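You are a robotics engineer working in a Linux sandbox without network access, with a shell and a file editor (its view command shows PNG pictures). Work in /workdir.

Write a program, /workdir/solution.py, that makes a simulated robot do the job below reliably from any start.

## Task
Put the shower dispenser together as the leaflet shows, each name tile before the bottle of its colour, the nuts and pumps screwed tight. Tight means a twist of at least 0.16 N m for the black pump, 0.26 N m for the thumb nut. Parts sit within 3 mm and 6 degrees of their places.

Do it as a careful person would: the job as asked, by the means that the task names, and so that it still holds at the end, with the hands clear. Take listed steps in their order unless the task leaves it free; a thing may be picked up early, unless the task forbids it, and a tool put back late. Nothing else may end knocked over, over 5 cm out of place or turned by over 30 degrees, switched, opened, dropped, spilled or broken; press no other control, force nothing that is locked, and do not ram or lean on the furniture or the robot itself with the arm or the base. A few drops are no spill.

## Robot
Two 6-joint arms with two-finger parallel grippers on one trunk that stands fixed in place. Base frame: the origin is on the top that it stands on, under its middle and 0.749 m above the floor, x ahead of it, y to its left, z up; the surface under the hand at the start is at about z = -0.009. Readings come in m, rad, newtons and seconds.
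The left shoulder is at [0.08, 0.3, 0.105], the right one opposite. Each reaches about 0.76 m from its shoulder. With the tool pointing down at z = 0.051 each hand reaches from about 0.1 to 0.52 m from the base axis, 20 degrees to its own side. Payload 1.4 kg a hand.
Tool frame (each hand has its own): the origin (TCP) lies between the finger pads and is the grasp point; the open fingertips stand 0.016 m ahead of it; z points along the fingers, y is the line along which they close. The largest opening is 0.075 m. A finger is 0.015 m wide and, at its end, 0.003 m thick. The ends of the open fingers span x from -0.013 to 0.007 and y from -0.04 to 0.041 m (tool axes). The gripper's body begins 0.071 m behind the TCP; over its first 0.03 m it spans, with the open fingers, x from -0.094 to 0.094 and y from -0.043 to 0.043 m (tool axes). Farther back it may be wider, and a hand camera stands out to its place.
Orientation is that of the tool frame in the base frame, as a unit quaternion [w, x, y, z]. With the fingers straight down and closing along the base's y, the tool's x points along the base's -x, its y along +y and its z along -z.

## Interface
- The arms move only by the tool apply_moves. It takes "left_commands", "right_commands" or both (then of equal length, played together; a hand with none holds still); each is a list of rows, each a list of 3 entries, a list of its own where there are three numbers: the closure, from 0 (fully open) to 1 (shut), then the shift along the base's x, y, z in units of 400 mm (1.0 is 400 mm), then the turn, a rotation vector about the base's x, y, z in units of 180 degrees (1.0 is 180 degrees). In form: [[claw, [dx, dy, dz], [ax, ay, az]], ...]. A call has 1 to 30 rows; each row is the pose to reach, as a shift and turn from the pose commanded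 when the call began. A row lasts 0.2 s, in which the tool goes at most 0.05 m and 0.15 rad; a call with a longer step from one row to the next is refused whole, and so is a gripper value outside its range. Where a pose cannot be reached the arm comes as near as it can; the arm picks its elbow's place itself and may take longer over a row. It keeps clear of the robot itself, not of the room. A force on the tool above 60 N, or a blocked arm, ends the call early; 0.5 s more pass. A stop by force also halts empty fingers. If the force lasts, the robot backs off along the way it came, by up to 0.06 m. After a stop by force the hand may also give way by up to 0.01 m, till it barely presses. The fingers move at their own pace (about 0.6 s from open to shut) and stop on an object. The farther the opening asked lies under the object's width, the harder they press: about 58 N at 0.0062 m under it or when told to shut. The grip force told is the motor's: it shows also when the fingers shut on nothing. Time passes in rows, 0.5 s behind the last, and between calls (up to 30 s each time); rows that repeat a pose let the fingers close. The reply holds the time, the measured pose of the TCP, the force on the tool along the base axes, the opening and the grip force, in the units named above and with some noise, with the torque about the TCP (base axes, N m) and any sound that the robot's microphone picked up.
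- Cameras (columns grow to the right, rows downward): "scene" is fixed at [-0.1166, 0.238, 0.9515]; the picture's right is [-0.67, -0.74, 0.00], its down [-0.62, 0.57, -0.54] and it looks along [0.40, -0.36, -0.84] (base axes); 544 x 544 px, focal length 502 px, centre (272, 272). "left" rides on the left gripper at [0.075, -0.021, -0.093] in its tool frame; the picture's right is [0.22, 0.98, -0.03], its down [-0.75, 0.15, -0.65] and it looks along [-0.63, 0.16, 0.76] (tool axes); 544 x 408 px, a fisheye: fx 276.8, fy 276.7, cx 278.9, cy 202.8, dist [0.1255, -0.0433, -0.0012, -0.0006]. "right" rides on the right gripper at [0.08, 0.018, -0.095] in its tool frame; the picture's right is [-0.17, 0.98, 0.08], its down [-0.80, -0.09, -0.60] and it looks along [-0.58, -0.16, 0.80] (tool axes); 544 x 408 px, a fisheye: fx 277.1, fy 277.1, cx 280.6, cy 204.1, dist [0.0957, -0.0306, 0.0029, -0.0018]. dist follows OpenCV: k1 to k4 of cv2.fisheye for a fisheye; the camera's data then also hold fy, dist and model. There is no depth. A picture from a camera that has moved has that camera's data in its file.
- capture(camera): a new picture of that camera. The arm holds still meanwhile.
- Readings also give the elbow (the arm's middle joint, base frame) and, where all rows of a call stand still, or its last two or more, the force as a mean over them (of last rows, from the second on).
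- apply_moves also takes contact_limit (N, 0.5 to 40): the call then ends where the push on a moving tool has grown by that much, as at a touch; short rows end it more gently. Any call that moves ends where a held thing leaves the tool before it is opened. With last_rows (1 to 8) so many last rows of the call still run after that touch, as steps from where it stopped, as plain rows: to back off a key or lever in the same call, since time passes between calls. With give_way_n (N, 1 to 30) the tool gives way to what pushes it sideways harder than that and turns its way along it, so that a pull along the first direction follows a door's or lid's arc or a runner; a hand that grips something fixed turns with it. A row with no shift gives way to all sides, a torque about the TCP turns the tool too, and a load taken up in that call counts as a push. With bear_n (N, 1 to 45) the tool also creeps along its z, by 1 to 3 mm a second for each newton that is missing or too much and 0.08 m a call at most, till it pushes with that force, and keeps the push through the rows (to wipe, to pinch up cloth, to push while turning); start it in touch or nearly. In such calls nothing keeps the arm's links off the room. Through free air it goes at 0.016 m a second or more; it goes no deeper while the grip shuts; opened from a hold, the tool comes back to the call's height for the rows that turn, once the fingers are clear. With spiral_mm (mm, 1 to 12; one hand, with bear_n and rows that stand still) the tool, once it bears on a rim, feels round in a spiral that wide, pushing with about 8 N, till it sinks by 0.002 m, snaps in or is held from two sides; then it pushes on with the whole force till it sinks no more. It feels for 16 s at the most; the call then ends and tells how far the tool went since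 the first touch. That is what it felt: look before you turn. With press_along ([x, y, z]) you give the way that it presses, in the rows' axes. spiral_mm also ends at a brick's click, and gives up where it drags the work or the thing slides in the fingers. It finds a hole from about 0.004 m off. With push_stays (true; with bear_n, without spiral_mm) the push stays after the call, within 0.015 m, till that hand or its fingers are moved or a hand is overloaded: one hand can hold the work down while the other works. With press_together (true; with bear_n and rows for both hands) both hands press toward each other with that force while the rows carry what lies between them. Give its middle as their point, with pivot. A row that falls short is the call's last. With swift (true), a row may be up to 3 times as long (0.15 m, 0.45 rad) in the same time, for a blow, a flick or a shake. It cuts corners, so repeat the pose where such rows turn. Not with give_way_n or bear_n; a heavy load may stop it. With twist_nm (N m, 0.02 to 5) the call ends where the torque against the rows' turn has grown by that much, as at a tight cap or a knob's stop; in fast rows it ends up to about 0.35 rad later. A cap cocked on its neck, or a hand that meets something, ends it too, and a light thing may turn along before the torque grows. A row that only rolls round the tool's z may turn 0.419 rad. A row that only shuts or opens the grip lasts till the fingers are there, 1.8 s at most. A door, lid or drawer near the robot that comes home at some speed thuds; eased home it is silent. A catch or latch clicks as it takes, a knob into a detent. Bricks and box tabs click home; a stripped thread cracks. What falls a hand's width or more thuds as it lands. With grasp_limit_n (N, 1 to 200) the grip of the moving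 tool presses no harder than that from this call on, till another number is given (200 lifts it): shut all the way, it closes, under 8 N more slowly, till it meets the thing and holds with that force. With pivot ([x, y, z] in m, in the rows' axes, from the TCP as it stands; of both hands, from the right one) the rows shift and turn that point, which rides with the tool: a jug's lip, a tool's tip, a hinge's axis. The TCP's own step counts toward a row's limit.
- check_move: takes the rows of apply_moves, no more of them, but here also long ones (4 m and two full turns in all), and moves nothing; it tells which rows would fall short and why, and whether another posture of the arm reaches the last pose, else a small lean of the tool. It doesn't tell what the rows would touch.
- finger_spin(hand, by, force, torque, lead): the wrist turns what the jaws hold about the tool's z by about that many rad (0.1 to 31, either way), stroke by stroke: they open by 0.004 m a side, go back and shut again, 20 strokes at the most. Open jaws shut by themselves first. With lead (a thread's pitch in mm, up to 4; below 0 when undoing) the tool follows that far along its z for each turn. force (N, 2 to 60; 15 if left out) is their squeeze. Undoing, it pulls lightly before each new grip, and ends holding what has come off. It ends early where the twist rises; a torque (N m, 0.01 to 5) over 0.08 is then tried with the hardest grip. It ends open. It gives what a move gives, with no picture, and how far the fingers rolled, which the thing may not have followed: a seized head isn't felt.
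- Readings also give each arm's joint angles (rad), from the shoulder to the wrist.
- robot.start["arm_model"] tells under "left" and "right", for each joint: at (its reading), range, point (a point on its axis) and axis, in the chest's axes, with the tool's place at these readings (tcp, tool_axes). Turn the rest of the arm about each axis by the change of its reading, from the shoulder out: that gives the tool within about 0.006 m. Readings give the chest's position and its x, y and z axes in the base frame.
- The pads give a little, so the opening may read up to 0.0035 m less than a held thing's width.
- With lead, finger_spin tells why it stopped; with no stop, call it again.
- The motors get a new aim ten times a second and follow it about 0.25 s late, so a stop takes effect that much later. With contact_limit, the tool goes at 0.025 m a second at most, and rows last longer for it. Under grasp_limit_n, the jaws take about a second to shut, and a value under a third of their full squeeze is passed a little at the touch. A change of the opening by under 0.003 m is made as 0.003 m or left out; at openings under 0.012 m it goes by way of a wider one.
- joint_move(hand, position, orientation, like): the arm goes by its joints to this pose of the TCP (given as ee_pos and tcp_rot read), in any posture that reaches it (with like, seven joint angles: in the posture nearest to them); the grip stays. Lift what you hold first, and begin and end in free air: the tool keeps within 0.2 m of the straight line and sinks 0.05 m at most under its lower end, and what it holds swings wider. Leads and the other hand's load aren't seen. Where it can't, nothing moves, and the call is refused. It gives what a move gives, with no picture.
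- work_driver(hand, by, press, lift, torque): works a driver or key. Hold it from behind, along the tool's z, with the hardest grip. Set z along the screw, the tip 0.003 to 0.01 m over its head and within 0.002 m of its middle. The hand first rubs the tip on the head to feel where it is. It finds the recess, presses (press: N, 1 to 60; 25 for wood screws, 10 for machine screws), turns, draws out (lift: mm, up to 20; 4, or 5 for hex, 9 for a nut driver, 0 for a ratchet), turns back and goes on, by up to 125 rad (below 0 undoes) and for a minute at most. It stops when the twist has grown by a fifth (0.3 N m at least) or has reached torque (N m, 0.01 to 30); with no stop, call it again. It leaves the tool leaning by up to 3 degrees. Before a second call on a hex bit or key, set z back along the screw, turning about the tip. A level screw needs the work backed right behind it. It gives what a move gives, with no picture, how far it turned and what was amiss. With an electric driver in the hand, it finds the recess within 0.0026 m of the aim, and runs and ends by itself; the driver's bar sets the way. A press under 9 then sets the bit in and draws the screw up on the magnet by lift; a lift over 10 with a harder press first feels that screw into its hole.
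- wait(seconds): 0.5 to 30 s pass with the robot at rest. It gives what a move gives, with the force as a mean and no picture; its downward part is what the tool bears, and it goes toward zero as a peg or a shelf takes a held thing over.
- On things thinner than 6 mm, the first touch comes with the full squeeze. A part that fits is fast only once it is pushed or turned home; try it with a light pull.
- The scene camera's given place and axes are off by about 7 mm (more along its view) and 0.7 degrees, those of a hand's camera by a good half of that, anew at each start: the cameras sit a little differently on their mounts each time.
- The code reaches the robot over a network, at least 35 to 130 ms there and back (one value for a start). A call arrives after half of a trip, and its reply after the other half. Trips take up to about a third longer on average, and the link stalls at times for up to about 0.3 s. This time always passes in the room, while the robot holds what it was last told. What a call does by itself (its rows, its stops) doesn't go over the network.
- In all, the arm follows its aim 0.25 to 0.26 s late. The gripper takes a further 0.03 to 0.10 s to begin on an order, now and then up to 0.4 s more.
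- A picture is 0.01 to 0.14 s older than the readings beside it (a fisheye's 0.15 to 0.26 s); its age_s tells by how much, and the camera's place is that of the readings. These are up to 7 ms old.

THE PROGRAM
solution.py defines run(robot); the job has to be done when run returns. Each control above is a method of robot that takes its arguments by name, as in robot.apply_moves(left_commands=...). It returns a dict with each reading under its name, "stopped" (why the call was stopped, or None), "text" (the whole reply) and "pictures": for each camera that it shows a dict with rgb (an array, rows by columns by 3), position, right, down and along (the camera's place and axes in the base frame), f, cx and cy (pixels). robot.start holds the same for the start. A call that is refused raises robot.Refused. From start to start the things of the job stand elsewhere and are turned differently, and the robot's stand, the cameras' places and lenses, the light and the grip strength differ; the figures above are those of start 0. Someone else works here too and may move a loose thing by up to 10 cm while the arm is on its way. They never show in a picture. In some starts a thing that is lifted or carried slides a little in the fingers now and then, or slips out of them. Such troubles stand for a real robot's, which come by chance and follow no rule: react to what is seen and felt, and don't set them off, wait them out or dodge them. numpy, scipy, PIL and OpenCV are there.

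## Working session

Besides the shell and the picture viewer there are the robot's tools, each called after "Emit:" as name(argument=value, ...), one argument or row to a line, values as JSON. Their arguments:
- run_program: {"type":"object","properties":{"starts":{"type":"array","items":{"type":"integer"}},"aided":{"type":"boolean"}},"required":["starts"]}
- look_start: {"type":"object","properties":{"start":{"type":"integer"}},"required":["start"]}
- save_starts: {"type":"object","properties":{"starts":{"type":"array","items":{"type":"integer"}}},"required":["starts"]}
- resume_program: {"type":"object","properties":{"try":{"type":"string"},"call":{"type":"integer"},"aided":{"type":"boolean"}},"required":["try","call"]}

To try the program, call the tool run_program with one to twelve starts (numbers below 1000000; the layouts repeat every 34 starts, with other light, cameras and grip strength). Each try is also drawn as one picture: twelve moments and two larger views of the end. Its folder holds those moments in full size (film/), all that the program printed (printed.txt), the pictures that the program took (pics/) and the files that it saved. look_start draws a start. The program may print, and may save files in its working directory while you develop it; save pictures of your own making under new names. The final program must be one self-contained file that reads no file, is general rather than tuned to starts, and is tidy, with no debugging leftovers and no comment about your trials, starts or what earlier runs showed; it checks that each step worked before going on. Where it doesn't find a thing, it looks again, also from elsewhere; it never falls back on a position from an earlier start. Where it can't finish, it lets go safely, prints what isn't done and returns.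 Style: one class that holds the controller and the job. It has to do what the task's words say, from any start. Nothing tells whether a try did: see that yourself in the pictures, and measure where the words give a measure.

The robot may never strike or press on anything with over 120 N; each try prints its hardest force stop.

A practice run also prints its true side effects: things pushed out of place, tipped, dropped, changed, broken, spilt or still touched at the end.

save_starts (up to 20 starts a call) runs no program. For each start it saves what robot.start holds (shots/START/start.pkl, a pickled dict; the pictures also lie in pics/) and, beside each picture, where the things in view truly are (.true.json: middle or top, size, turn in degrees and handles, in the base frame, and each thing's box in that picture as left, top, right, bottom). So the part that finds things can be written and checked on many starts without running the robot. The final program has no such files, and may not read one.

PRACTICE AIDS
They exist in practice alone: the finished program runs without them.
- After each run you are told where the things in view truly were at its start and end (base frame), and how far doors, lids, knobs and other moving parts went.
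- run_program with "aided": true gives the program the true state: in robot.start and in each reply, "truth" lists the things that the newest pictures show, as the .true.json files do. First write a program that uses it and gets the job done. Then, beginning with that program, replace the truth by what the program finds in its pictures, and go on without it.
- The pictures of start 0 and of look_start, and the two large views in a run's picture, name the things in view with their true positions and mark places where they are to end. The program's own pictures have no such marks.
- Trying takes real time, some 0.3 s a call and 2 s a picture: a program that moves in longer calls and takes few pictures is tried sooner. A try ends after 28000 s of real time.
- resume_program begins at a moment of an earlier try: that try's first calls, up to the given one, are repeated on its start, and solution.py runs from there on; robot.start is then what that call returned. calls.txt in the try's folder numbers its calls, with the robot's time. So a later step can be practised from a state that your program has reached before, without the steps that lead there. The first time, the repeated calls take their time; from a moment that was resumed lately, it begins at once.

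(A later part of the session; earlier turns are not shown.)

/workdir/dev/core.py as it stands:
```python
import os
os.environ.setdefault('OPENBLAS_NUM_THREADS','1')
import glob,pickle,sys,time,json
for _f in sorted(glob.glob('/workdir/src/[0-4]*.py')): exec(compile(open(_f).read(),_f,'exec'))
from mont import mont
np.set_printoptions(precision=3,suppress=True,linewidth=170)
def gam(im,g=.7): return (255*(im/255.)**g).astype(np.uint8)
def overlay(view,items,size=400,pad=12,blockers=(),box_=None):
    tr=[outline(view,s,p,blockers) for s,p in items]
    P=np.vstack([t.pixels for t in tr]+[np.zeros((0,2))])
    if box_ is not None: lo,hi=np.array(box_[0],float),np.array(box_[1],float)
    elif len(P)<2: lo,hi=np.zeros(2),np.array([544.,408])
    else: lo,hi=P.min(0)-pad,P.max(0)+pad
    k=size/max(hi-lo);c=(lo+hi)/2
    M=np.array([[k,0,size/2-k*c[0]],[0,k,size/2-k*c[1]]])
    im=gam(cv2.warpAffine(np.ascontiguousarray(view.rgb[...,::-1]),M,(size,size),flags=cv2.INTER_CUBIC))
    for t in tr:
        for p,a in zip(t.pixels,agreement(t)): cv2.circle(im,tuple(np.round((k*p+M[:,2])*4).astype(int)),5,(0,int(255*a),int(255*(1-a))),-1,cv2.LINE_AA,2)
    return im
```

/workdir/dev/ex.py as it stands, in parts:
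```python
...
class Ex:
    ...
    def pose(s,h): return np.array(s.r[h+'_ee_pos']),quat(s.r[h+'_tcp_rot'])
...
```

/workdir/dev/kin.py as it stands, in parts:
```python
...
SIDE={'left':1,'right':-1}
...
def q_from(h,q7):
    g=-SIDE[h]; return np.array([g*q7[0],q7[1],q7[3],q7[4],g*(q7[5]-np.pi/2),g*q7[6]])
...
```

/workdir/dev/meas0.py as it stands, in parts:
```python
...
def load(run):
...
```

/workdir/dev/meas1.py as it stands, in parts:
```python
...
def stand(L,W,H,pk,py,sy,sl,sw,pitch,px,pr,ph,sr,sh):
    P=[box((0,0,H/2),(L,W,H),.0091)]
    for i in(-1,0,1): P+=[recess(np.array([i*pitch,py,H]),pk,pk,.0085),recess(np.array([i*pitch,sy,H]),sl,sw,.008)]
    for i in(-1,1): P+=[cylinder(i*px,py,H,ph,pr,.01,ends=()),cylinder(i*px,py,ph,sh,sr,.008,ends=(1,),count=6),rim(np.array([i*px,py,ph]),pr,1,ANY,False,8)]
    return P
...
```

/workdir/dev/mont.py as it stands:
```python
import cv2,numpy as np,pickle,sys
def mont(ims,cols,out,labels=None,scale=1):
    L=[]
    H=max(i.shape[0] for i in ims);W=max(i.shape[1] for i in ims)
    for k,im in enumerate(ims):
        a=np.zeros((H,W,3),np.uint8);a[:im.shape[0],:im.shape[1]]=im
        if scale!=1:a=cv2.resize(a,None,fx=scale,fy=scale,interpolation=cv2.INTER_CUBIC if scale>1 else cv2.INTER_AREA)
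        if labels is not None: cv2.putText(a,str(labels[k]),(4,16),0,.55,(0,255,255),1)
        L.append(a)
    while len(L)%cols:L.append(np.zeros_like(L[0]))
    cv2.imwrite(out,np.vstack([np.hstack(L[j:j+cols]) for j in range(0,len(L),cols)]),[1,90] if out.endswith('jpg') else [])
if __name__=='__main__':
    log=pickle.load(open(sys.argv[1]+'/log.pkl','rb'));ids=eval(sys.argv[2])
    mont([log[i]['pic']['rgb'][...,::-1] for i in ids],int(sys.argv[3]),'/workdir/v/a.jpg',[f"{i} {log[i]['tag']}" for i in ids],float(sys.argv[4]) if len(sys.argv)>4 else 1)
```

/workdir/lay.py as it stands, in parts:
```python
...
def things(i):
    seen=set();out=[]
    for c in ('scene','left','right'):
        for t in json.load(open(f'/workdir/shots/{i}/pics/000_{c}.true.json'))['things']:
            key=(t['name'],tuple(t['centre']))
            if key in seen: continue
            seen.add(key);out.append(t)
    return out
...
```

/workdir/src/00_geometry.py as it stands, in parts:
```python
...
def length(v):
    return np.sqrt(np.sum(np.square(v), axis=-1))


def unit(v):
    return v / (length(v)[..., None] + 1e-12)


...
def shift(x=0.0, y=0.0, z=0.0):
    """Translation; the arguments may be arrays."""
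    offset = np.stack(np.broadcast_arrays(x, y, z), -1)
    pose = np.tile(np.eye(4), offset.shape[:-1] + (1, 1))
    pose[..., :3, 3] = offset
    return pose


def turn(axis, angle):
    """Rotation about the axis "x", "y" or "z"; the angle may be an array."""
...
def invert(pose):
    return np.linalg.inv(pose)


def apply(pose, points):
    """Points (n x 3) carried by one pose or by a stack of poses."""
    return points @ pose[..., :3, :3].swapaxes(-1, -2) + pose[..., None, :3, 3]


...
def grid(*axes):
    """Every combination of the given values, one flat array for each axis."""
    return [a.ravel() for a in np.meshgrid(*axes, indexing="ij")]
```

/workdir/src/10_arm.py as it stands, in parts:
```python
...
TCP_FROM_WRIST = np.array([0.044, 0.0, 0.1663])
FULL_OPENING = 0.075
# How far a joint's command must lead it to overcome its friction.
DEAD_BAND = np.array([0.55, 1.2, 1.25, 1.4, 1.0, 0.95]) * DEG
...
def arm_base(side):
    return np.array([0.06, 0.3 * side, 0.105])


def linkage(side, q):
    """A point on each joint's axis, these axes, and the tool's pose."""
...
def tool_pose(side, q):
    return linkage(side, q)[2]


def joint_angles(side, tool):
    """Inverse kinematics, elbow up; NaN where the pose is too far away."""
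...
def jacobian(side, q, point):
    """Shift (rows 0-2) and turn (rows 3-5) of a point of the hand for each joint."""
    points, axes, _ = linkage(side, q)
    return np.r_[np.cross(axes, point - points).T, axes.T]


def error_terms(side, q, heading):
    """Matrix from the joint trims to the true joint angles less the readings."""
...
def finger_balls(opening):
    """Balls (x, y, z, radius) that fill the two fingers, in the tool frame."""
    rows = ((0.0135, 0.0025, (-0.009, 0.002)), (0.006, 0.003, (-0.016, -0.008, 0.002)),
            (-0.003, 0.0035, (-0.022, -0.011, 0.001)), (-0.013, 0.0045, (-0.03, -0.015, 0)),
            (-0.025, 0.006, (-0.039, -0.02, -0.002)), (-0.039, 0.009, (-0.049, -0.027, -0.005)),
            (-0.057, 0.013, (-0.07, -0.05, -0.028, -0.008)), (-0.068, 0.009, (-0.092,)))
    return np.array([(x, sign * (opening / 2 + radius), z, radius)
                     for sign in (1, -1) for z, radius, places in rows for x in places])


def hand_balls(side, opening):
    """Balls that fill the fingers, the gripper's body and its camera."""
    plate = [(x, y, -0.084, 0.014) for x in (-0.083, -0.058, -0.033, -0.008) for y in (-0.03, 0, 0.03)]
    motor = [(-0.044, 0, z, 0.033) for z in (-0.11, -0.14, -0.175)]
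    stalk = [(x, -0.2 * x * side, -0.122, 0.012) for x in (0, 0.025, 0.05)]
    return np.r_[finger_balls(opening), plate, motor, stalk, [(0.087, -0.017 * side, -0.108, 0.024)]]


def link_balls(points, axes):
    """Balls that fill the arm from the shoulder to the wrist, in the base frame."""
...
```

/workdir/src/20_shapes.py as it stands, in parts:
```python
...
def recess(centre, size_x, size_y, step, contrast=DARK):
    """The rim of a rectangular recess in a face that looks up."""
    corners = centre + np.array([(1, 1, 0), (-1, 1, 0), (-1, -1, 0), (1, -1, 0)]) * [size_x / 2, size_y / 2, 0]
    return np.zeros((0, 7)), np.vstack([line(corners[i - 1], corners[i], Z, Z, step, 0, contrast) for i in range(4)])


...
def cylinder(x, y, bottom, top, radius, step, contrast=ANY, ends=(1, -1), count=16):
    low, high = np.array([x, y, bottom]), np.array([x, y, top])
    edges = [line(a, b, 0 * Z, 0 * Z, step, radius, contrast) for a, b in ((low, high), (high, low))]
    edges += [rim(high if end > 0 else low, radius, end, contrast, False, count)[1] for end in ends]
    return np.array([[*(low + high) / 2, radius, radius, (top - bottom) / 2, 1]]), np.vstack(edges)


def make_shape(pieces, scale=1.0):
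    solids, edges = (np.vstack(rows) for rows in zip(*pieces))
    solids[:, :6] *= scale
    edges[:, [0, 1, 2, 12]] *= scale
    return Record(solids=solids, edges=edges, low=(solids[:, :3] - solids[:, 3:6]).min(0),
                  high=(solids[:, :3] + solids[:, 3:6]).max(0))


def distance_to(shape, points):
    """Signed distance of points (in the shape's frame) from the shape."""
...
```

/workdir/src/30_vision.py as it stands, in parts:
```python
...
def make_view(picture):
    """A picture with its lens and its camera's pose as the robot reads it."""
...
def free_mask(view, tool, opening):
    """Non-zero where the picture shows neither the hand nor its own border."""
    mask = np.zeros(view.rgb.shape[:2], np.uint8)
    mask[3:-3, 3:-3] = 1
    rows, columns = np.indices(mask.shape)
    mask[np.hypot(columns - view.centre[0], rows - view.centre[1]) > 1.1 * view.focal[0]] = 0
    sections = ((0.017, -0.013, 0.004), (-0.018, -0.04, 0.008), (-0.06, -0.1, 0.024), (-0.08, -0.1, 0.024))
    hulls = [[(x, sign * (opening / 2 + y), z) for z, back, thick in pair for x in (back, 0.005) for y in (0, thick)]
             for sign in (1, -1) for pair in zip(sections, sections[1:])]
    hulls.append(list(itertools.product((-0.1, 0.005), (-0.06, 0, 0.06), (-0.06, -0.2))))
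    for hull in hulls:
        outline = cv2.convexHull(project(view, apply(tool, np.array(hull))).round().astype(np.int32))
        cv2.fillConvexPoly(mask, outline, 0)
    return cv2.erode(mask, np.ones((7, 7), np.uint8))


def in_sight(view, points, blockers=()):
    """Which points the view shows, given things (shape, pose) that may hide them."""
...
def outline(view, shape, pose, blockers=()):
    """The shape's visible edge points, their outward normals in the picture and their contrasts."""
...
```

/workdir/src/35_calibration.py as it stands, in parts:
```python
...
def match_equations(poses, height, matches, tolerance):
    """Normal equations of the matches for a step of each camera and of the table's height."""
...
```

```bash
cd /workdir && cd dev && cat > t_h.py <<'EOF'
from meas1 import *
def holder(L,W,H,t,px,pt,pw):
    return [box((0,0,H-t/2),(L,W,t),.01)]+[box((i*px,0,(H-t)/2),(pt,pw,H-t),.0101) for i in(-1,1)]
R={run:(load(run),s,zt) for run,s,zt in((33,.308/.3,-.00655),(16,.283/.3,-.0082),(3,.315/.3,-.006))}
ims=[]
for (V,T),s,zt in R.values():
    t=[t for t in T if t['name']=='pump holder'][0];pose=shift(*t['centre'][:2],zt)@turn('z',t['yaw']*DEG)
    S=make_shape(holder(.21,.08,.1,.008,.1,.01,.08),s)
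    W=[v for v in V if len(outline(v,S,pose).points)>95];W.sort(key=lambda v:unit(v.pose[:3,3]-pose[:3,3])[2])
    ims+=[overlay(v,[(S,pose)],370) for v in(W[0],W[len(W)//3])]
    t=[t for t in T if t['name']=='leaflet'][0];pose=shift(*t['centre'])@turn('z',t['yaw']*DEG);S=make_shape([box(0*Z,t['size'],.015)]);print(t)
    W=sorted(V,key=lambda v:-len(outline(v,S,pose).points))
    ims+=[overlay(v,[(S,pose)],370) for v in(W[0],W[5])]
mont(ims,4,'../v/a.jpg')
EOF
python t_h.py
```

```text
{'name': 'leaflet', 'centre': [0.631, 0.027, 0.133], 'size': [0.445, 0.204, 0.281], 'yaw': -93.0, 'tilt': 0, 'foot_top_z': [-0.007, 0.274]}
{'name': 'leaflet', 'centre': [0.613, 0.187, 0.127], 'size': [0.427, 0.196, 0.27], 'yaw': -86.0, 'tilt': 0, 'foot_top_z': [-0.008, 0.262]}
{'name': 'leaflet', 'centre': [0.626, -0.129, 0.123], 'size': [0.409, 0.188, 0.259], 'yaw': -90.0, 'tilt': 0, 'foot_top_z': [-0.006, 0.252]}
```

View /workdir/v/a.jpg

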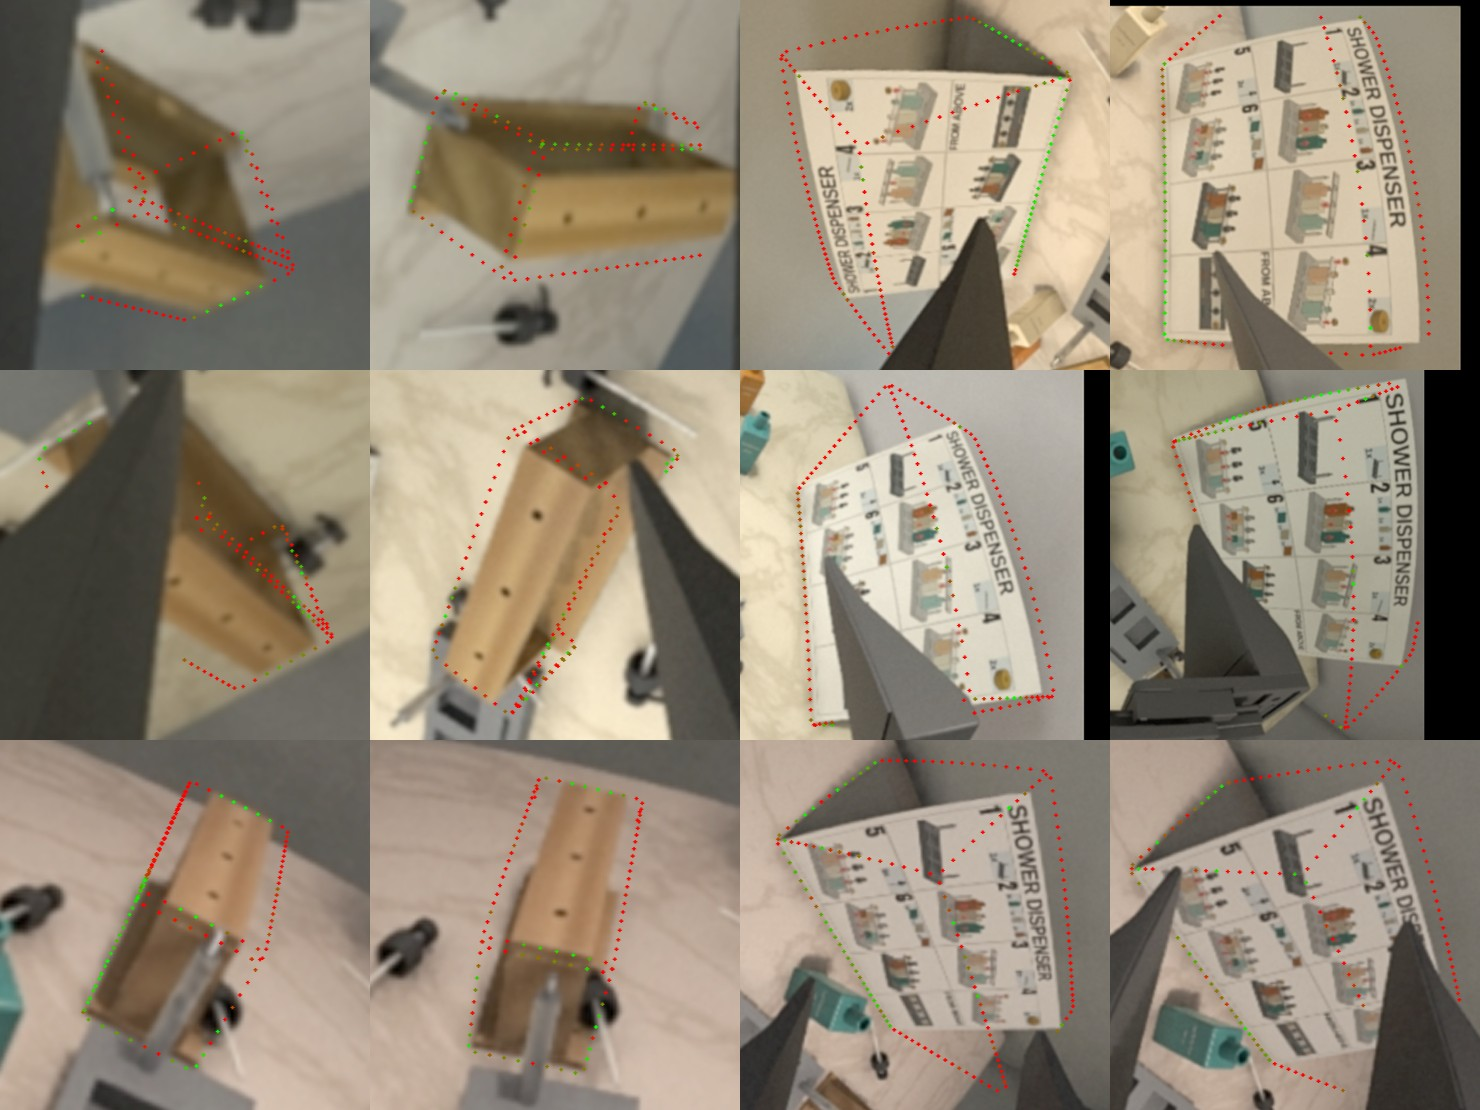

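```bash
cd /workdir && cat > src/25_parts.py <<'EOF'
# ---------------------------------------------------------------- the dispenser
# Nominal sizes; one common scale is measured on the stand. The stand's x runs from
# left to right, its y from the name tiles to the bottles. A part's origin is the
# middle of its underside (for a pump, of its collar's).

PITCH, ROW_Y, SLOT_Y, POST_X = 0.075, 0.016, -0.04, 0.13
FLOOR_Z, PLATE_Z, POST_Z, STUD_Z = 0.008, 0.028, 0.114, 0.13
BODY_Z, NECK_Z, BAR_Z, NUT_Z, COLLAR_Z, TUBE_Z, TILE_Z = 0.105, 0.132, 0.006, 0.015, 0.019, -0.085, 0.034
LEAFLET_SIZE, LEAFLET_SLOPE = (0.42, 0.315), 55 * DEG
PLACES = (-PITCH, 0, PITCH)


def pieces_of(kind):
    if kind == "stand":
        pieces = [box((0, 0, PLATE_Z / 2), (0.3, 0.11, PLATE_Z), 0.009)]
        for x in PLACES:
            pieces += [recess((x, ROW_Y, PLATE_Z), 0.0497, 0.0497, 0.0085),
                       recess((x, SLOT_Y, PLATE_Z), 0.0475, 0.0074, 0.008)]
        for x in (-POST_X, POST_X):
            pieces += [cylinder(x, ROW_Y, PLATE_Z, POST_Z, 0.007, 0.01, ends=()),
                       cylinder(x, ROW_Y, POST_Z, STUD_Z, 0.003, 0.005, ends=())]
        return pieces
    if kind == "bottle":
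        return [box((0, 0, BODY_Z / 2), (0.0475, 0.0475, BODY_Z), 0.0062, 0.0035),
                cylinder(0, 0, BODY_Z, NECK_Z, 0.0108, 0.0052, ends=()), rim(NECK_Z * Z, 0.0075)]
    if kind == "bar":
        return ([box((0, 0, BAR_Z / 2), (0.29, 0.038, BAR_Z), 0.009)]
                + [rim((x, 0, BAR_Z), 0.0123, contrast=ANY) for x in PLACES]
                + [rim((x, 0, BAR_Z), 0.0036, count=8) for x in (-POST_X, POST_X)])
    if kind == "nut":
        return [cylinder(0, 0, 0, NUT_Z, 0.013, 0.005, YELLOW, count=24), rim(NUT_Z * Z, 0.003, count=8)]
    if kind == "pump":
        return [cylinder(0, 0, 0, COLLAR_Z, 0.0155, 0.004, DARK), cylinder(0, 0, 0.033, 0.046, 0.01, 0.004, DARK),
                cylinder(0, 0, COLLAR_Z, 0.033, 0.0045, 0.014, ends=()),
                cylinder(0, 0, TUBE_Z, 0, 0.0022, 0.005, LIGHT, (-1,), 6),
                box((0.019, 0, 0.04), (0.022, 0.007, 0.007), 0.005, 0.002, DARK)]
    if kind == "tile":
        return [box((0, 0, TILE_Z / 2), (0.046, 0.006, TILE_Z), 0.003)]
    if kind == "tile holder":
        return [box((0, 0, 0.008), (0.22, 0.05, 0.016), 0.008, contrast=YELLOW)]
    if kind == "pump holder":
        return [box(centre, size, 0.01, contrast=YELLOW) for centre, size in (
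            ((0, 0, 0.004), (0.21, 0.08, 0.008)), ((0, 0, 0.095), (0.21, 0.05, 0.01)),
            ((-0.1, 0, 0.05), (0.01, 0.05, 0.1)), ((0.1, 0, 0.05), (0.01, 0.05, 0.1)))]
    behind = box((0, LEAFLET_SIZE[1] / 2, -0.05), LEAFLET_SIZE + (0.1,), 1)[0]
    return [(behind, recess((0, LEAFLET_SIZE[1] / 2, 0), *LEAFLET_SIZE, 0.01, LIGHT)[1])]


def make_thing(kind, pose, scale=1.0, colour=None, pieces=None):
    return Record(kind=kind, colour=colour, pose=pose, shape=make_shape(pieces or pieces_of(kind), scale), seat=None)


def robot_fixtures():
    """The arms' feet and the scene camera's pole."""
    feet = [cylinder(0, 0, -0.01, 0.06, 0.056, 1), cylinder(0, 0, 0.06, 0.115, 0.042, 1),
            cylinder(-0.155, 0, 0.52, 1, 0.07, 1)]
    for x, y, top in (arm_base(1), arm_base(-1)):
        feet += [box((x, y, 0.005), (0.08, 0.204, 0.03), 1), cylinder(x, y, 0, top + 0.03, 0.05, 1)]
    return [make_thing("robot", shift(), pieces=feet),
            make_thing("robot", shift(z=0.1) @ turn("y", -0.346), pieces=[cylinder(0, 0, 0, 0.46, 0.025, 1)])]
EOF
python - <<'EOF'
import re
p='src/10_arm.py';s=open(p).read()
s=s.replace("FULL_OPENING = 0.075\n","""JOINT_LOW = np.array([-2.58, -1.53, 0.3, -1.535, -1.5, -2.055])
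JOINT_HIGH = np.array([2.58, 2.05, 3.05, 1.535, 1.5, 2.055])
FULL_OPENING = 0.075
""")
a=s.index("    rows = ((0.0135");b=s.index("    return np.array([(x, sign")
s=s[:a]+"""    rows = ((0.014, 0.002, (-0.008, -0.002, 0.004)), (0.007, 0.0025, (-0.013, -0.005, 0.003)),
            (-0.002, 0.0035, (-0.02, -0.009, 0.002)), (-0.012, 0.0045, (-0.028, -0.014, 0.001)),
            (-0.024, 0.007, (-0.037, -0.019, -0.001)), (-0.038, 0.01, (-0.048, -0.026, -0.003)),
            (-0.056, 0.014, (-0.07, -0.05, -0.028, -0.006)), (-0.068, 0.009, (-0.092,)))
"""+s[b:]
open(p,'w').write(s)
p='src/30_vision.py';s=open(p).read()
s=s.replace("((0.017, -0.013, 0.004), (-0.018, -0.04, 0.008), (-0.06, -0.1, 0.024), (-0.08, -0.1, 0.024))","((0.016, -0.006, 0.003), (-0.012, -0.03, 0.008), (-0.06, -0.075, 0.028), (-0.08, -0.075, 0.028))").replace("(back, 0.005)","(back, 0.0055)").replace("np.ones((7, 7), np.uint8))","np.ones((5, 5), np.uint8))")
open(p,'w').write(s)
EOF
cat > dev/t_surv.py <<'EOF'
from core import *
st=pickle.load(open('../shots/0/start.pkl','rb'))
import kin
fx=robot_fixtures()
def views(qs):
    V=[]
    for h,side in kin.SIDE.items():
        m=invert(tool_pose(side,kin.q_from(h,st[h+'_joint angles'])))@make_view(st['pictures'][h]).pose
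        for q in qs(side):
            P,A,T=linkage(side,q);hb=hand_balls(side,.0);B=np.r_[np.c_[apply(T,hb[:,:3]),hb[:,3]],link_balls(P,A)[2:]]
            d=min((distance_to(f.shape,apply(invert(f.pose),B[:,:3]))-B[:,3]).min() for f in fx)
            v=make_view(st['pictures'][h]);v.pose=T@m;v.free=free_mask(v,T,0.);v.side=side;v.q=q;v.T=T
            if side==1: print(np.array(q),'pole %.2f zmin %.2f rad %.2f'%(d,(B[:len(hb),2]-hb[:,3]).min(),(length(B[:,:2]-arm_base(side)[:2])+B[:,3]).max()),'cam',v.pose[:3,3].round(2),v.pose[:3,2].round(2))
            if d>.04: V.append(v)
    return V
def qs(side):
    o=[]
    for post,sw in (((0.1,1.2,1.45,-0.9,1.85),(-1.4,-.7,0,.7,1.4)),((-0.55,1.85,1.4,-0.8,1.85),(1.2,0,-1.2)),((-0.4,1.5,1.45,0,0),(-1,0,1)),((-0.55,1.85,1.4,0.8,-1.85),(1.2,0,-1.2)),((0.1,1.2,1.45,0.9,-1.85),(-1.4,-.7,0,.7,1.4))):
        o+=[np.r_[s,post] for s in sw]
    return o
V=views(qs)
x,y=np.meshgrid(MAP_X[::3],MAP_Y[::3],indexing='ij');P=np.stack([x,y,0*x],-1).reshape(-1,3)
C=sum((in_sight(v,P,[(f.shape,f.pose) for f in fx])&(unit(v.pose[:3,3]-P)[:,2]>.6)).reshape(x.shape).astype(int) for v in V)
im=cv2.applyColorMap(np.clip(C*20,0,255).astype(np.uint8),cv2.COLORMAP_JET)
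sys.path.append('..');import lay
for i in range(34):
    for t in lay.things(i if i!=7 else 41):
        if t['name']!='leaflet': im[int((t['centre'][0]+.2)/.006),int((t['centre'][1]+.92)/.006)]=255
print(len(V),np.bincount([C[int((t['centre'][0]+.2)/.006),int((t['centre'][1]+.92)/.006)] for i in range(34) for t in lay.things(i if i!=7 else 41)]))
cv2.imwrite('../v/a.png',cv2.resize(im[::-1,::-1],None,fx=2,fy=2,interpolation=0))
EOF
cd dev && python t_surv.py
```

```text
[-1.4   0.1   1.2   1.45 -0.9   1.85] pole 0.13 zmin 0.32 rad 0.40 cam [0.24 0.04 0.47] [ 0.25 -0.32 -0.91]
[-0.7   0.1   1.2   1.45 -0.9   1.85] pole 0.13 zmin 0.32 rad 0.40 cam [0.36 0.21 0.47] [ 0.4  -0.09 -0.91]
[ 0.    0.1   1.2   1.45 -0.9   1.85] pole 0.13 zmin 0.32 rad 0.40 cam [0.35 0.43 0.47] [ 0.36  0.19 -0.91]
[ 0.7   0.1   1.2   1.45 -0.9   1.85] pole 0.13 zmin 0.32 rad 0.40 cam [0.2  0.59 0.47] [ 0.15  0.38 -0.91]
[ 1.4   0.1   1.2   1.45 -0.9   1.85] pole 0.13 zmin 0.32 rad 0.40 cam [-0.02  0.61  0.47] [-0.12  0.39 -0.91]
[ 1.2  -0.55  1.85  1.4  -0.8   1.85] pole 0.10 zmin 0.28 rad 0.25 cam [-0.02  0.47  0.42] [ 0.07  0.42 -0.91]
[ 0.   -0.55  1.85  1.4  -0.8   1.85] pole 0.10 zmin 0.28 rad 0.25 cam [0.19 0.43 0.42] [ 0.41  0.09 -0.91]
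[-1.2  -0.55  1.85  1.4  -0.8   1.85] pole 0.10 zmin 0.28 rad 0.25 cam [0.23 0.23 0.42] [ 0.23 -0.35 -0.91]
[-1.   -0.4   1.5   1.45  0.    0.  ] pole 0.11 zmin 0.27 rad 0.25 cam [0.09 0.21 0.33] [ 0.65 -0.71 -0.28]
[ 0.   -0.4   1.5   1.45  0.    0.  ] pole 0.11 zmin 0.27 rad 0.25 cam [0.15 0.28 0.33] [ 0.95  0.16 -0.28]
[ 1.   -0.4   1.5   1.45  0.    0.  ] pole 0.11 zmin 0.27 rad 0.25 cam [0.13 0.37 0.33] [ 0.37  0.89 -0.28]
[ 1.2  -0.55  1.85  1.4   0.8  -1.85] pole 0.10 zmin 0.28 rad 0.25 cam [0.24 0.41 0.43] [ 0.18  0.04 -0.98]
[ 0.   -0.55  1.85  1.4   0.8  -1.85] pole 0.10 zmin 0.28 rad 0.25 cam [0.23 0.17 0.43] [ 0.1  -0.15 -0.98]
[-1.2  -0.55  1.85  1.4   0.8  -1.85] pole 0.06 zmin 0.28 rad 0.25 cam [0.   0.1  0.43] [-0.11 -0.15 -0.98]
[-1.4   0.1   1.2   1.45  0.9  -1.85] pole 0.04 zmin 0.32 rad 0.40 cam [-0.01 -0.04  0.48] [-0.23 -0.08 -0.97]
[-0.7   0.1   1.2   1.45  0.9  -1.85] pole 0.13 zmin 0.32 rad 0.40 cam [ 0.23 -0.01  0.48] [-0.13 -0.21 -0.97]
[ 0.    0.1   1.2   1.45  0.9  -1.85] pole 0.13 zmin 0.32 rad 0.40 cam [0.39 0.18 0.48] [ 0.04 -0.25 -0.97]
[ 0.7   0.1   1.2   1.45  0.9  -1.85] pole 0.13 zmin 0.32 rad 0.40 cam [0.39 0.42 0.48] [ 0.19 -0.16 -0.97]
[ 1.4   0.1   1.2   1.45  0.9  -1.85] pole 0.13 zmin 0.32 rad 0.40 cam [0.24 0.6  0.48] [ 0.25 -0.   -0.97]Traceback (most recent call last):
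  File "/workdir/dev/t_surv.py", line 23, in <module>
    C=sum((in_sight(v,P,[(f.shape,f.pose) for f in fx])&(unit(v.pose[:3,3]-P)[:,2]>.6)).reshape(x.shape).astype(int) for v in V)
  File "/workdir/dev/t_surv.py", line 23, in <genexpr>
    C=sum((in_sight(v,P,[(f.shape,f.pose) for f in fx])&(unit(v.pose[:3,3]-P)[:,2]>.6)).reshape(x.shape).astype(int) for v in V)
           ~~~~~~~~^^^^^^^^^^^^^^^^^^^^^^^^^^^^^^^^^^^^
  File "/workdir/src/30_vision.py", line 47, in in_sight
    seen = sample(view.free, project(view, points), cv2.INTER_NEAREST) > 0
           ~~~~~~^^^^^^^^^^^^^^^^^^^^^^^^^^^^^^^^^^^^^^^^^^^^^^^^^^^^^
  File "/workdir/src/30_vision.py", line 25, in sample
    values = cv2.remap(image, pixels.astype(np.float32).reshape(len(pixels), -1, 2), None, mode)
cv2.error: OpenCV(4.12.0) /io/opencv/modules/imgproc/src/imgwarp.cpp:1713: error: (-215:Assertion failed) dst.cols < SHRT_MAX && dst.rows < SHRT_MAX && src.cols < SHRT_MAX && src.rows < SHRT_MAX in function 'remap'
```

View /workdir/v/a.png

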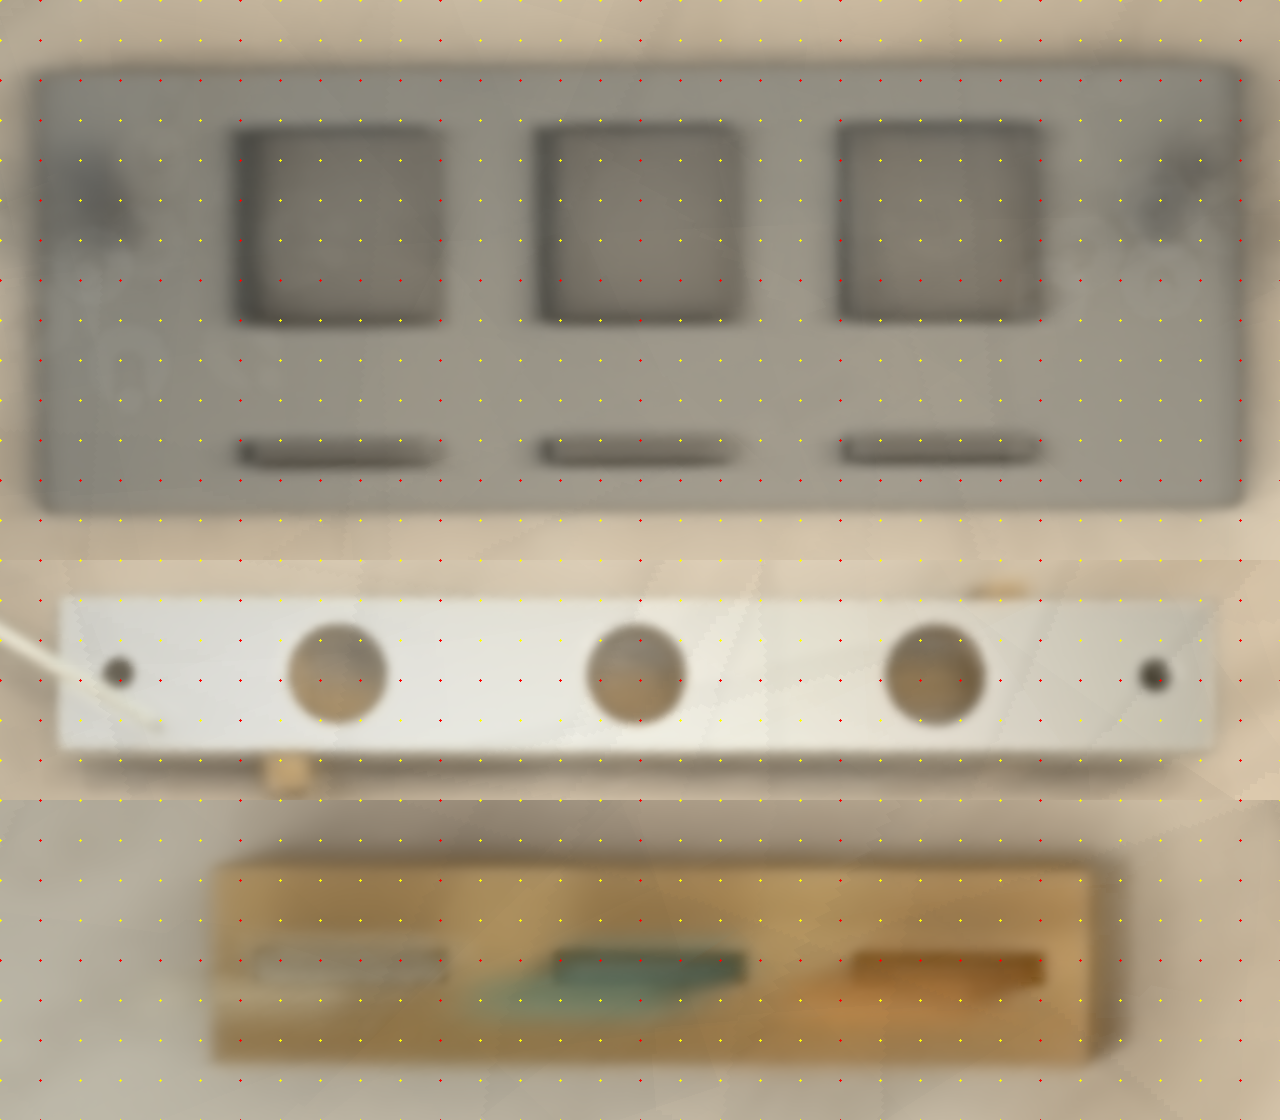

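```bash
cd /workdir/dev && sed -i 's/\[::3\]/[::5]/g; s/\.006/.01/g; s/fx=2,fy=2/fx=4,fy=4/; s/(0.1,1.2,1.45,-0.9,1.85)/(-0.1,1.3,1.45,-1.0,1.9)/; s/(0.1,1.2,1.45,0.9,-1.85)/(-0.1,1.3,1.45,1.0,-1.9)/; s/(-0.4,1.5,1.45,0,0)/(-0.2,1.35,1.48,0,0)/;s/1.4,-0.8,1.85/1.45,-1.1,1.9/;s/1.4,0.8,-1.85/1.45,1.1,-1.9/; s/if side==1: print/if side==1 and q[0]==0: print/' t_surv.py && python t_surv.py
```

```text
[ 0.   -0.1   1.3   1.45 -1.    1.9 ] pole 0.13 zmin 0.35 rad 0.34 cam [0.28 0.42 0.51] [ 0.41  0.29 -0.87]
[ 0.   -0.55  1.85  1.45 -1.1   1.9 ] pole 0.10 zmin 0.29 rad 0.25 cam [0.18 0.42 0.46] [ 0.31  0.38 -0.87]
[ 0.   -0.2   1.35  1.48  0.    0.  ] pole 0.12 zmin 0.27 rad 0.31 cam [0.2  0.28 0.33] [ 0.92  0.16 -0.35]
[ 0.   -0.55  1.85  1.45  1.1  -1.9 ] pole 0.10 zmin 0.29 rad 0.25 cam [0.22 0.19 0.46] [-0.02 -0.43 -0.9 ]
[ 0.   -0.1   1.3   1.45  1.   -1.9 ] pole 0.13 zmin 0.35 rad 0.34 cam [0.32 0.18 0.52] [ 0.09 -0.34 -0.93]
36 [ 0  0  0  1 20 32 32 58 64 68 70 55 35 42 45  9  2  4  6]
```

View /workdir/v/a.png

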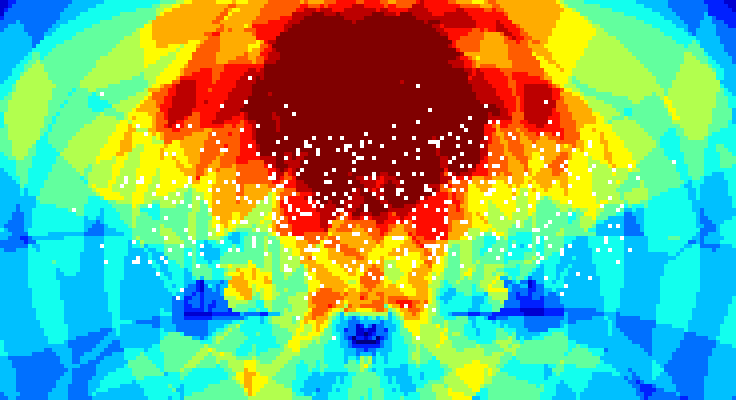

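```bash
cd /workdir/dev && cat > t_surv2.py <<'EOF'
exec(open('t_surv.py').read().split('def qs')[0])
def cov(Q):
    V=views(lambda s:Q);x,y=grid(np.arange(0,.7,.045),np.arange(-.65,.65,.045));P=np.c_[x,y,0*x]
    S=np.array([in_sight(v,P)&(unit(v.pose[:3,3]-P)[:,2]>.5) for v in V]);E=np.array([v.pose[:3,3] for v in V]);M=[]
    for k,p in enumerate(P):
        I=sorted(np.flatnonzero(S[:,k]),key=lambda n:length(E[n]-p))
        M+=[np.r_[I[0],o,unit(p-E[I[0]])@V[I[0]].pose[:3,:3],unit(p-E[o])@V[o].pose[:3,:3]] for o in I[1:]]
    c=6*len(V);sp=np.r_[np.full(c,.13*DEG),TRIM_SPREAD,TRIM_SPREAD,.006];tr={1:np.s_[c:c+19],-1:np.s_[c+19:-1]};ef=np.zeros((c+1,len(sp)));ef[-1,-1]=1
    for n,v in enumerate(V):
        own=np.s_[6*n:6*n+6];ef[own,own]=jacobian(v.side,v.q,v.pose[:3,3]);ef[own,tr[v.side]]=np.c_[ef[own,own]@error_terms(v.side,v.q,np.sign(v.q[0]-V[n-1].q[0])),np.kron(np.eye(2),v.T[:3,:3])]
    N,_=match_equations(np.array([v.pose for v in V]),0,np.array(M),.001);C=np.linalg.inv(ef.T@N@ef+np.diag(sp**-2))
    o=[]
    for x in(.25,.5):
        q=joint_angles(1,shift(x,.2,.02)@turn('y',np.pi*.9));J=np.zeros((6,len(sp)));J[:,c:c+13]=jacobian(1,q,np.array([x,.2,.02]))@error_terms(1,q,0);J[2,-1]=-1
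        o.append(np.sqrt(np.diag(J@C@J.T))*1e3)
    print(len(V),len(M),'mount',np.sqrt(np.diag(C))[c+13:c+19]*1e3,*np.round(o,1))
def D(*a): return [np.r_[s,p] for p,sw in a for s in sw]
f5=(-1.4,-.7,0,.7,1.4);f3=(1.2,0,-1.2)
cov(D(((-.1,1.3,1.45,-1,1.9),f5),((-.55,1.85,1.45,-1.1,1.9),f3),((-.2,1.35,1.48,0,0),(-1,0,1)),((-.55,1.85,1.45,1.1,-1.9),f3),((-.1,1.3,1.45,1,-1.9),f5)))
cov(D(((-.1,1.3,1.45,-.7,1.9),f5),((-.4,2.0,1.45,-1.2,1.6),f3),((-.3,1.45,1.48,0,0),(-1,0,1)),((-.4,2.0,1.45,1.2,-1.6),f3),((-.1,1.3,1.45,.7,-1.9),f5)))
cov(D(((-.1,1.3,1.45,-.9,1.9),f5),((-.4,2.0,1.45,-1.2,1.6),f3),((-.4,1.45,1.4,0,1.2),(0,1)),((-.3,1.45,1.48,0,0),(.8,0,-.8)),((-.4,1.45,1.4,0,-1.2),(-1,0)),((-.4,2.0,1.45,1.2,-1.6),f3),((-.1,1.3,1.45,.9,-1.9),f5)))
views(lambda s:[np.array([0,-.7,1.75,1.3,0,0]),np.array([0,0,1.3,1.4,0,0])])
EOF
python t_surv2.py
```

```text
[ 0.   -0.1   1.3   1.45 -1.    1.9 ] pole 0.13 zmin 0.35 rad 0.34 cam [0.28 0.42 0.51] [ 0.41  0.29 -0.87]
[ 0.   -0.55  1.85  1.45 -1.1   1.9 ] pole 0.10 zmin 0.29 rad 0.25 cam [0.18 0.42 0.46] [ 0.31  0.38 -0.87]
[ 0.   -0.2   1.35  1.48  0.    0.  ] pole 0.12 zmin 0.27 rad 0.31 cam [0.2  0.28 0.33] [ 0.92  0.16 -0.35]
[ 0.   -0.55  1.85  1.45  1.1  -1.9 ] pole 0.10 zmin 0.29 rad 0.25 cam [0.22 0.19 0.46] [-0.02 -0.43 -0.9 ]
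[ 0.   -0.1   1.3   1.45  1.   -1.9 ] pole 0.13 zmin 0.35 rad 0.34 cam [0.32 0.18 0.52] [ 0.09 -0.34 -0.93]
36 4826 mount [0.31  0.626 0.352 0.621 1.002 5.11 ] [0.7 0.5 0.4 1.9 1.1 5. ] [0.6 0.5 0.9 1.8 2.  5. ]
[ 0.   -0.1   1.3   1.45 -0.7   1.9 ] pole 0.13 zmin 0.34 rad 0.34 cam [0.3  0.44 0.47] [ 0.43 -0.01 -0.9 ]
[ 0.   -0.4   2.    1.45 -1.2   1.6 ] pole 0.11 zmin 0.24 rad 0.28 cam [0.21 0.41 0.41] [ 0.22  0.48 -0.85]
[ 0.   -0.3   1.45  1.48  0.    0.  ] pole 0.12 zmin 0.26 rad 0.28 cam [0.17 0.28 0.33] [ 0.92  0.16 -0.35]
[ 0.   -0.4   2.    1.45  1.2  -1.6 ] pole 0.11 zmin 0.24 rad 0.28 cam [0.25 0.19 0.41] [-0.1  -0.48 -0.87]
[ 0.   -0.1   1.3   1.45  0.7  -1.9 ] pole 0.13 zmin 0.34 rad 0.34 cam [0.34 0.17 0.48] [ 0.12 -0.07 -0.99]
36 4767 mount [0.282 0.622 0.304 0.605 1.029 5.11 ] [0.5 0.4 0.4 1.9 1.1 5. ] [0.4 0.5 0.9 1.8 2.1 5. ]
[ 0.   -0.1   1.3   1.45 -0.9   1.9 ] pole 0.13 zmin 0.34 rad 0.34 cam [0.29 0.43 0.5 ] [ 0.42  0.19 -0.89]
[ 0.   -0.4   2.    1.45 -1.2   1.6 ] pole 0.11 zmin 0.24 rad 0.28 cam [0.21 0.41 0.41] [ 0.22  0.48 -0.85]
[ 0.   -0.4   1.45  1.4   0.    1.2 ] pole 0.11 zmin 0.31 rad 0.26 cam [0.21 0.4  0.37] [ 0.78 -0.53 -0.34]
[ 0.   -0.3   1.45  1.48  0.    0.  ] pole 0.12 zmin 0.26 rad 0.28 cam [0.17 0.28 0.33] [ 0.92  0.16 -0.35]
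[ 0.   -0.4   1.45  1.4   0.   -1.2 ] pole 0.11 zmin 0.31 rad 0.26 cam [0.24 0.18 0.39] [ 0.54  0.65 -0.54]
[ 0.   -0.4   2.    1.45  1.2  -1.6 ] pole 0.11 zmin 0.24 rad 0.28 cam [0.25 0.19 0.41] [-0.1  -0.48 -0.87]
[ 0.   -0.1   1.3   1.45  0.9  -1.9 ] pole 0.13 zmin 0.34 rad 0.34 cam [0.33 0.18 0.51] [ 0.11 -0.26 -0.96]
44 5950 mount [0.236 0.618 0.277 0.541 0.872 5.11 ] [0.4 0.4 0.3 1.9 1.  5. ] [0.4 0.5 0.9 1.8 2.1 4.9]
[ 0.   -0.7   1.75  1.3   0.    0.  ] pole 0.09 zmin 0.27 rad 0.21 cam [0.11 0.28 0.29] [ 0.98  0.16 -0.08]
[0.  0.  1.3 1.4 0.  0. ] pole 0.13 zmin 0.24 rad 0.38 cam [0.26 0.28 0.31] [ 0.89  0.16 -0.42]
```

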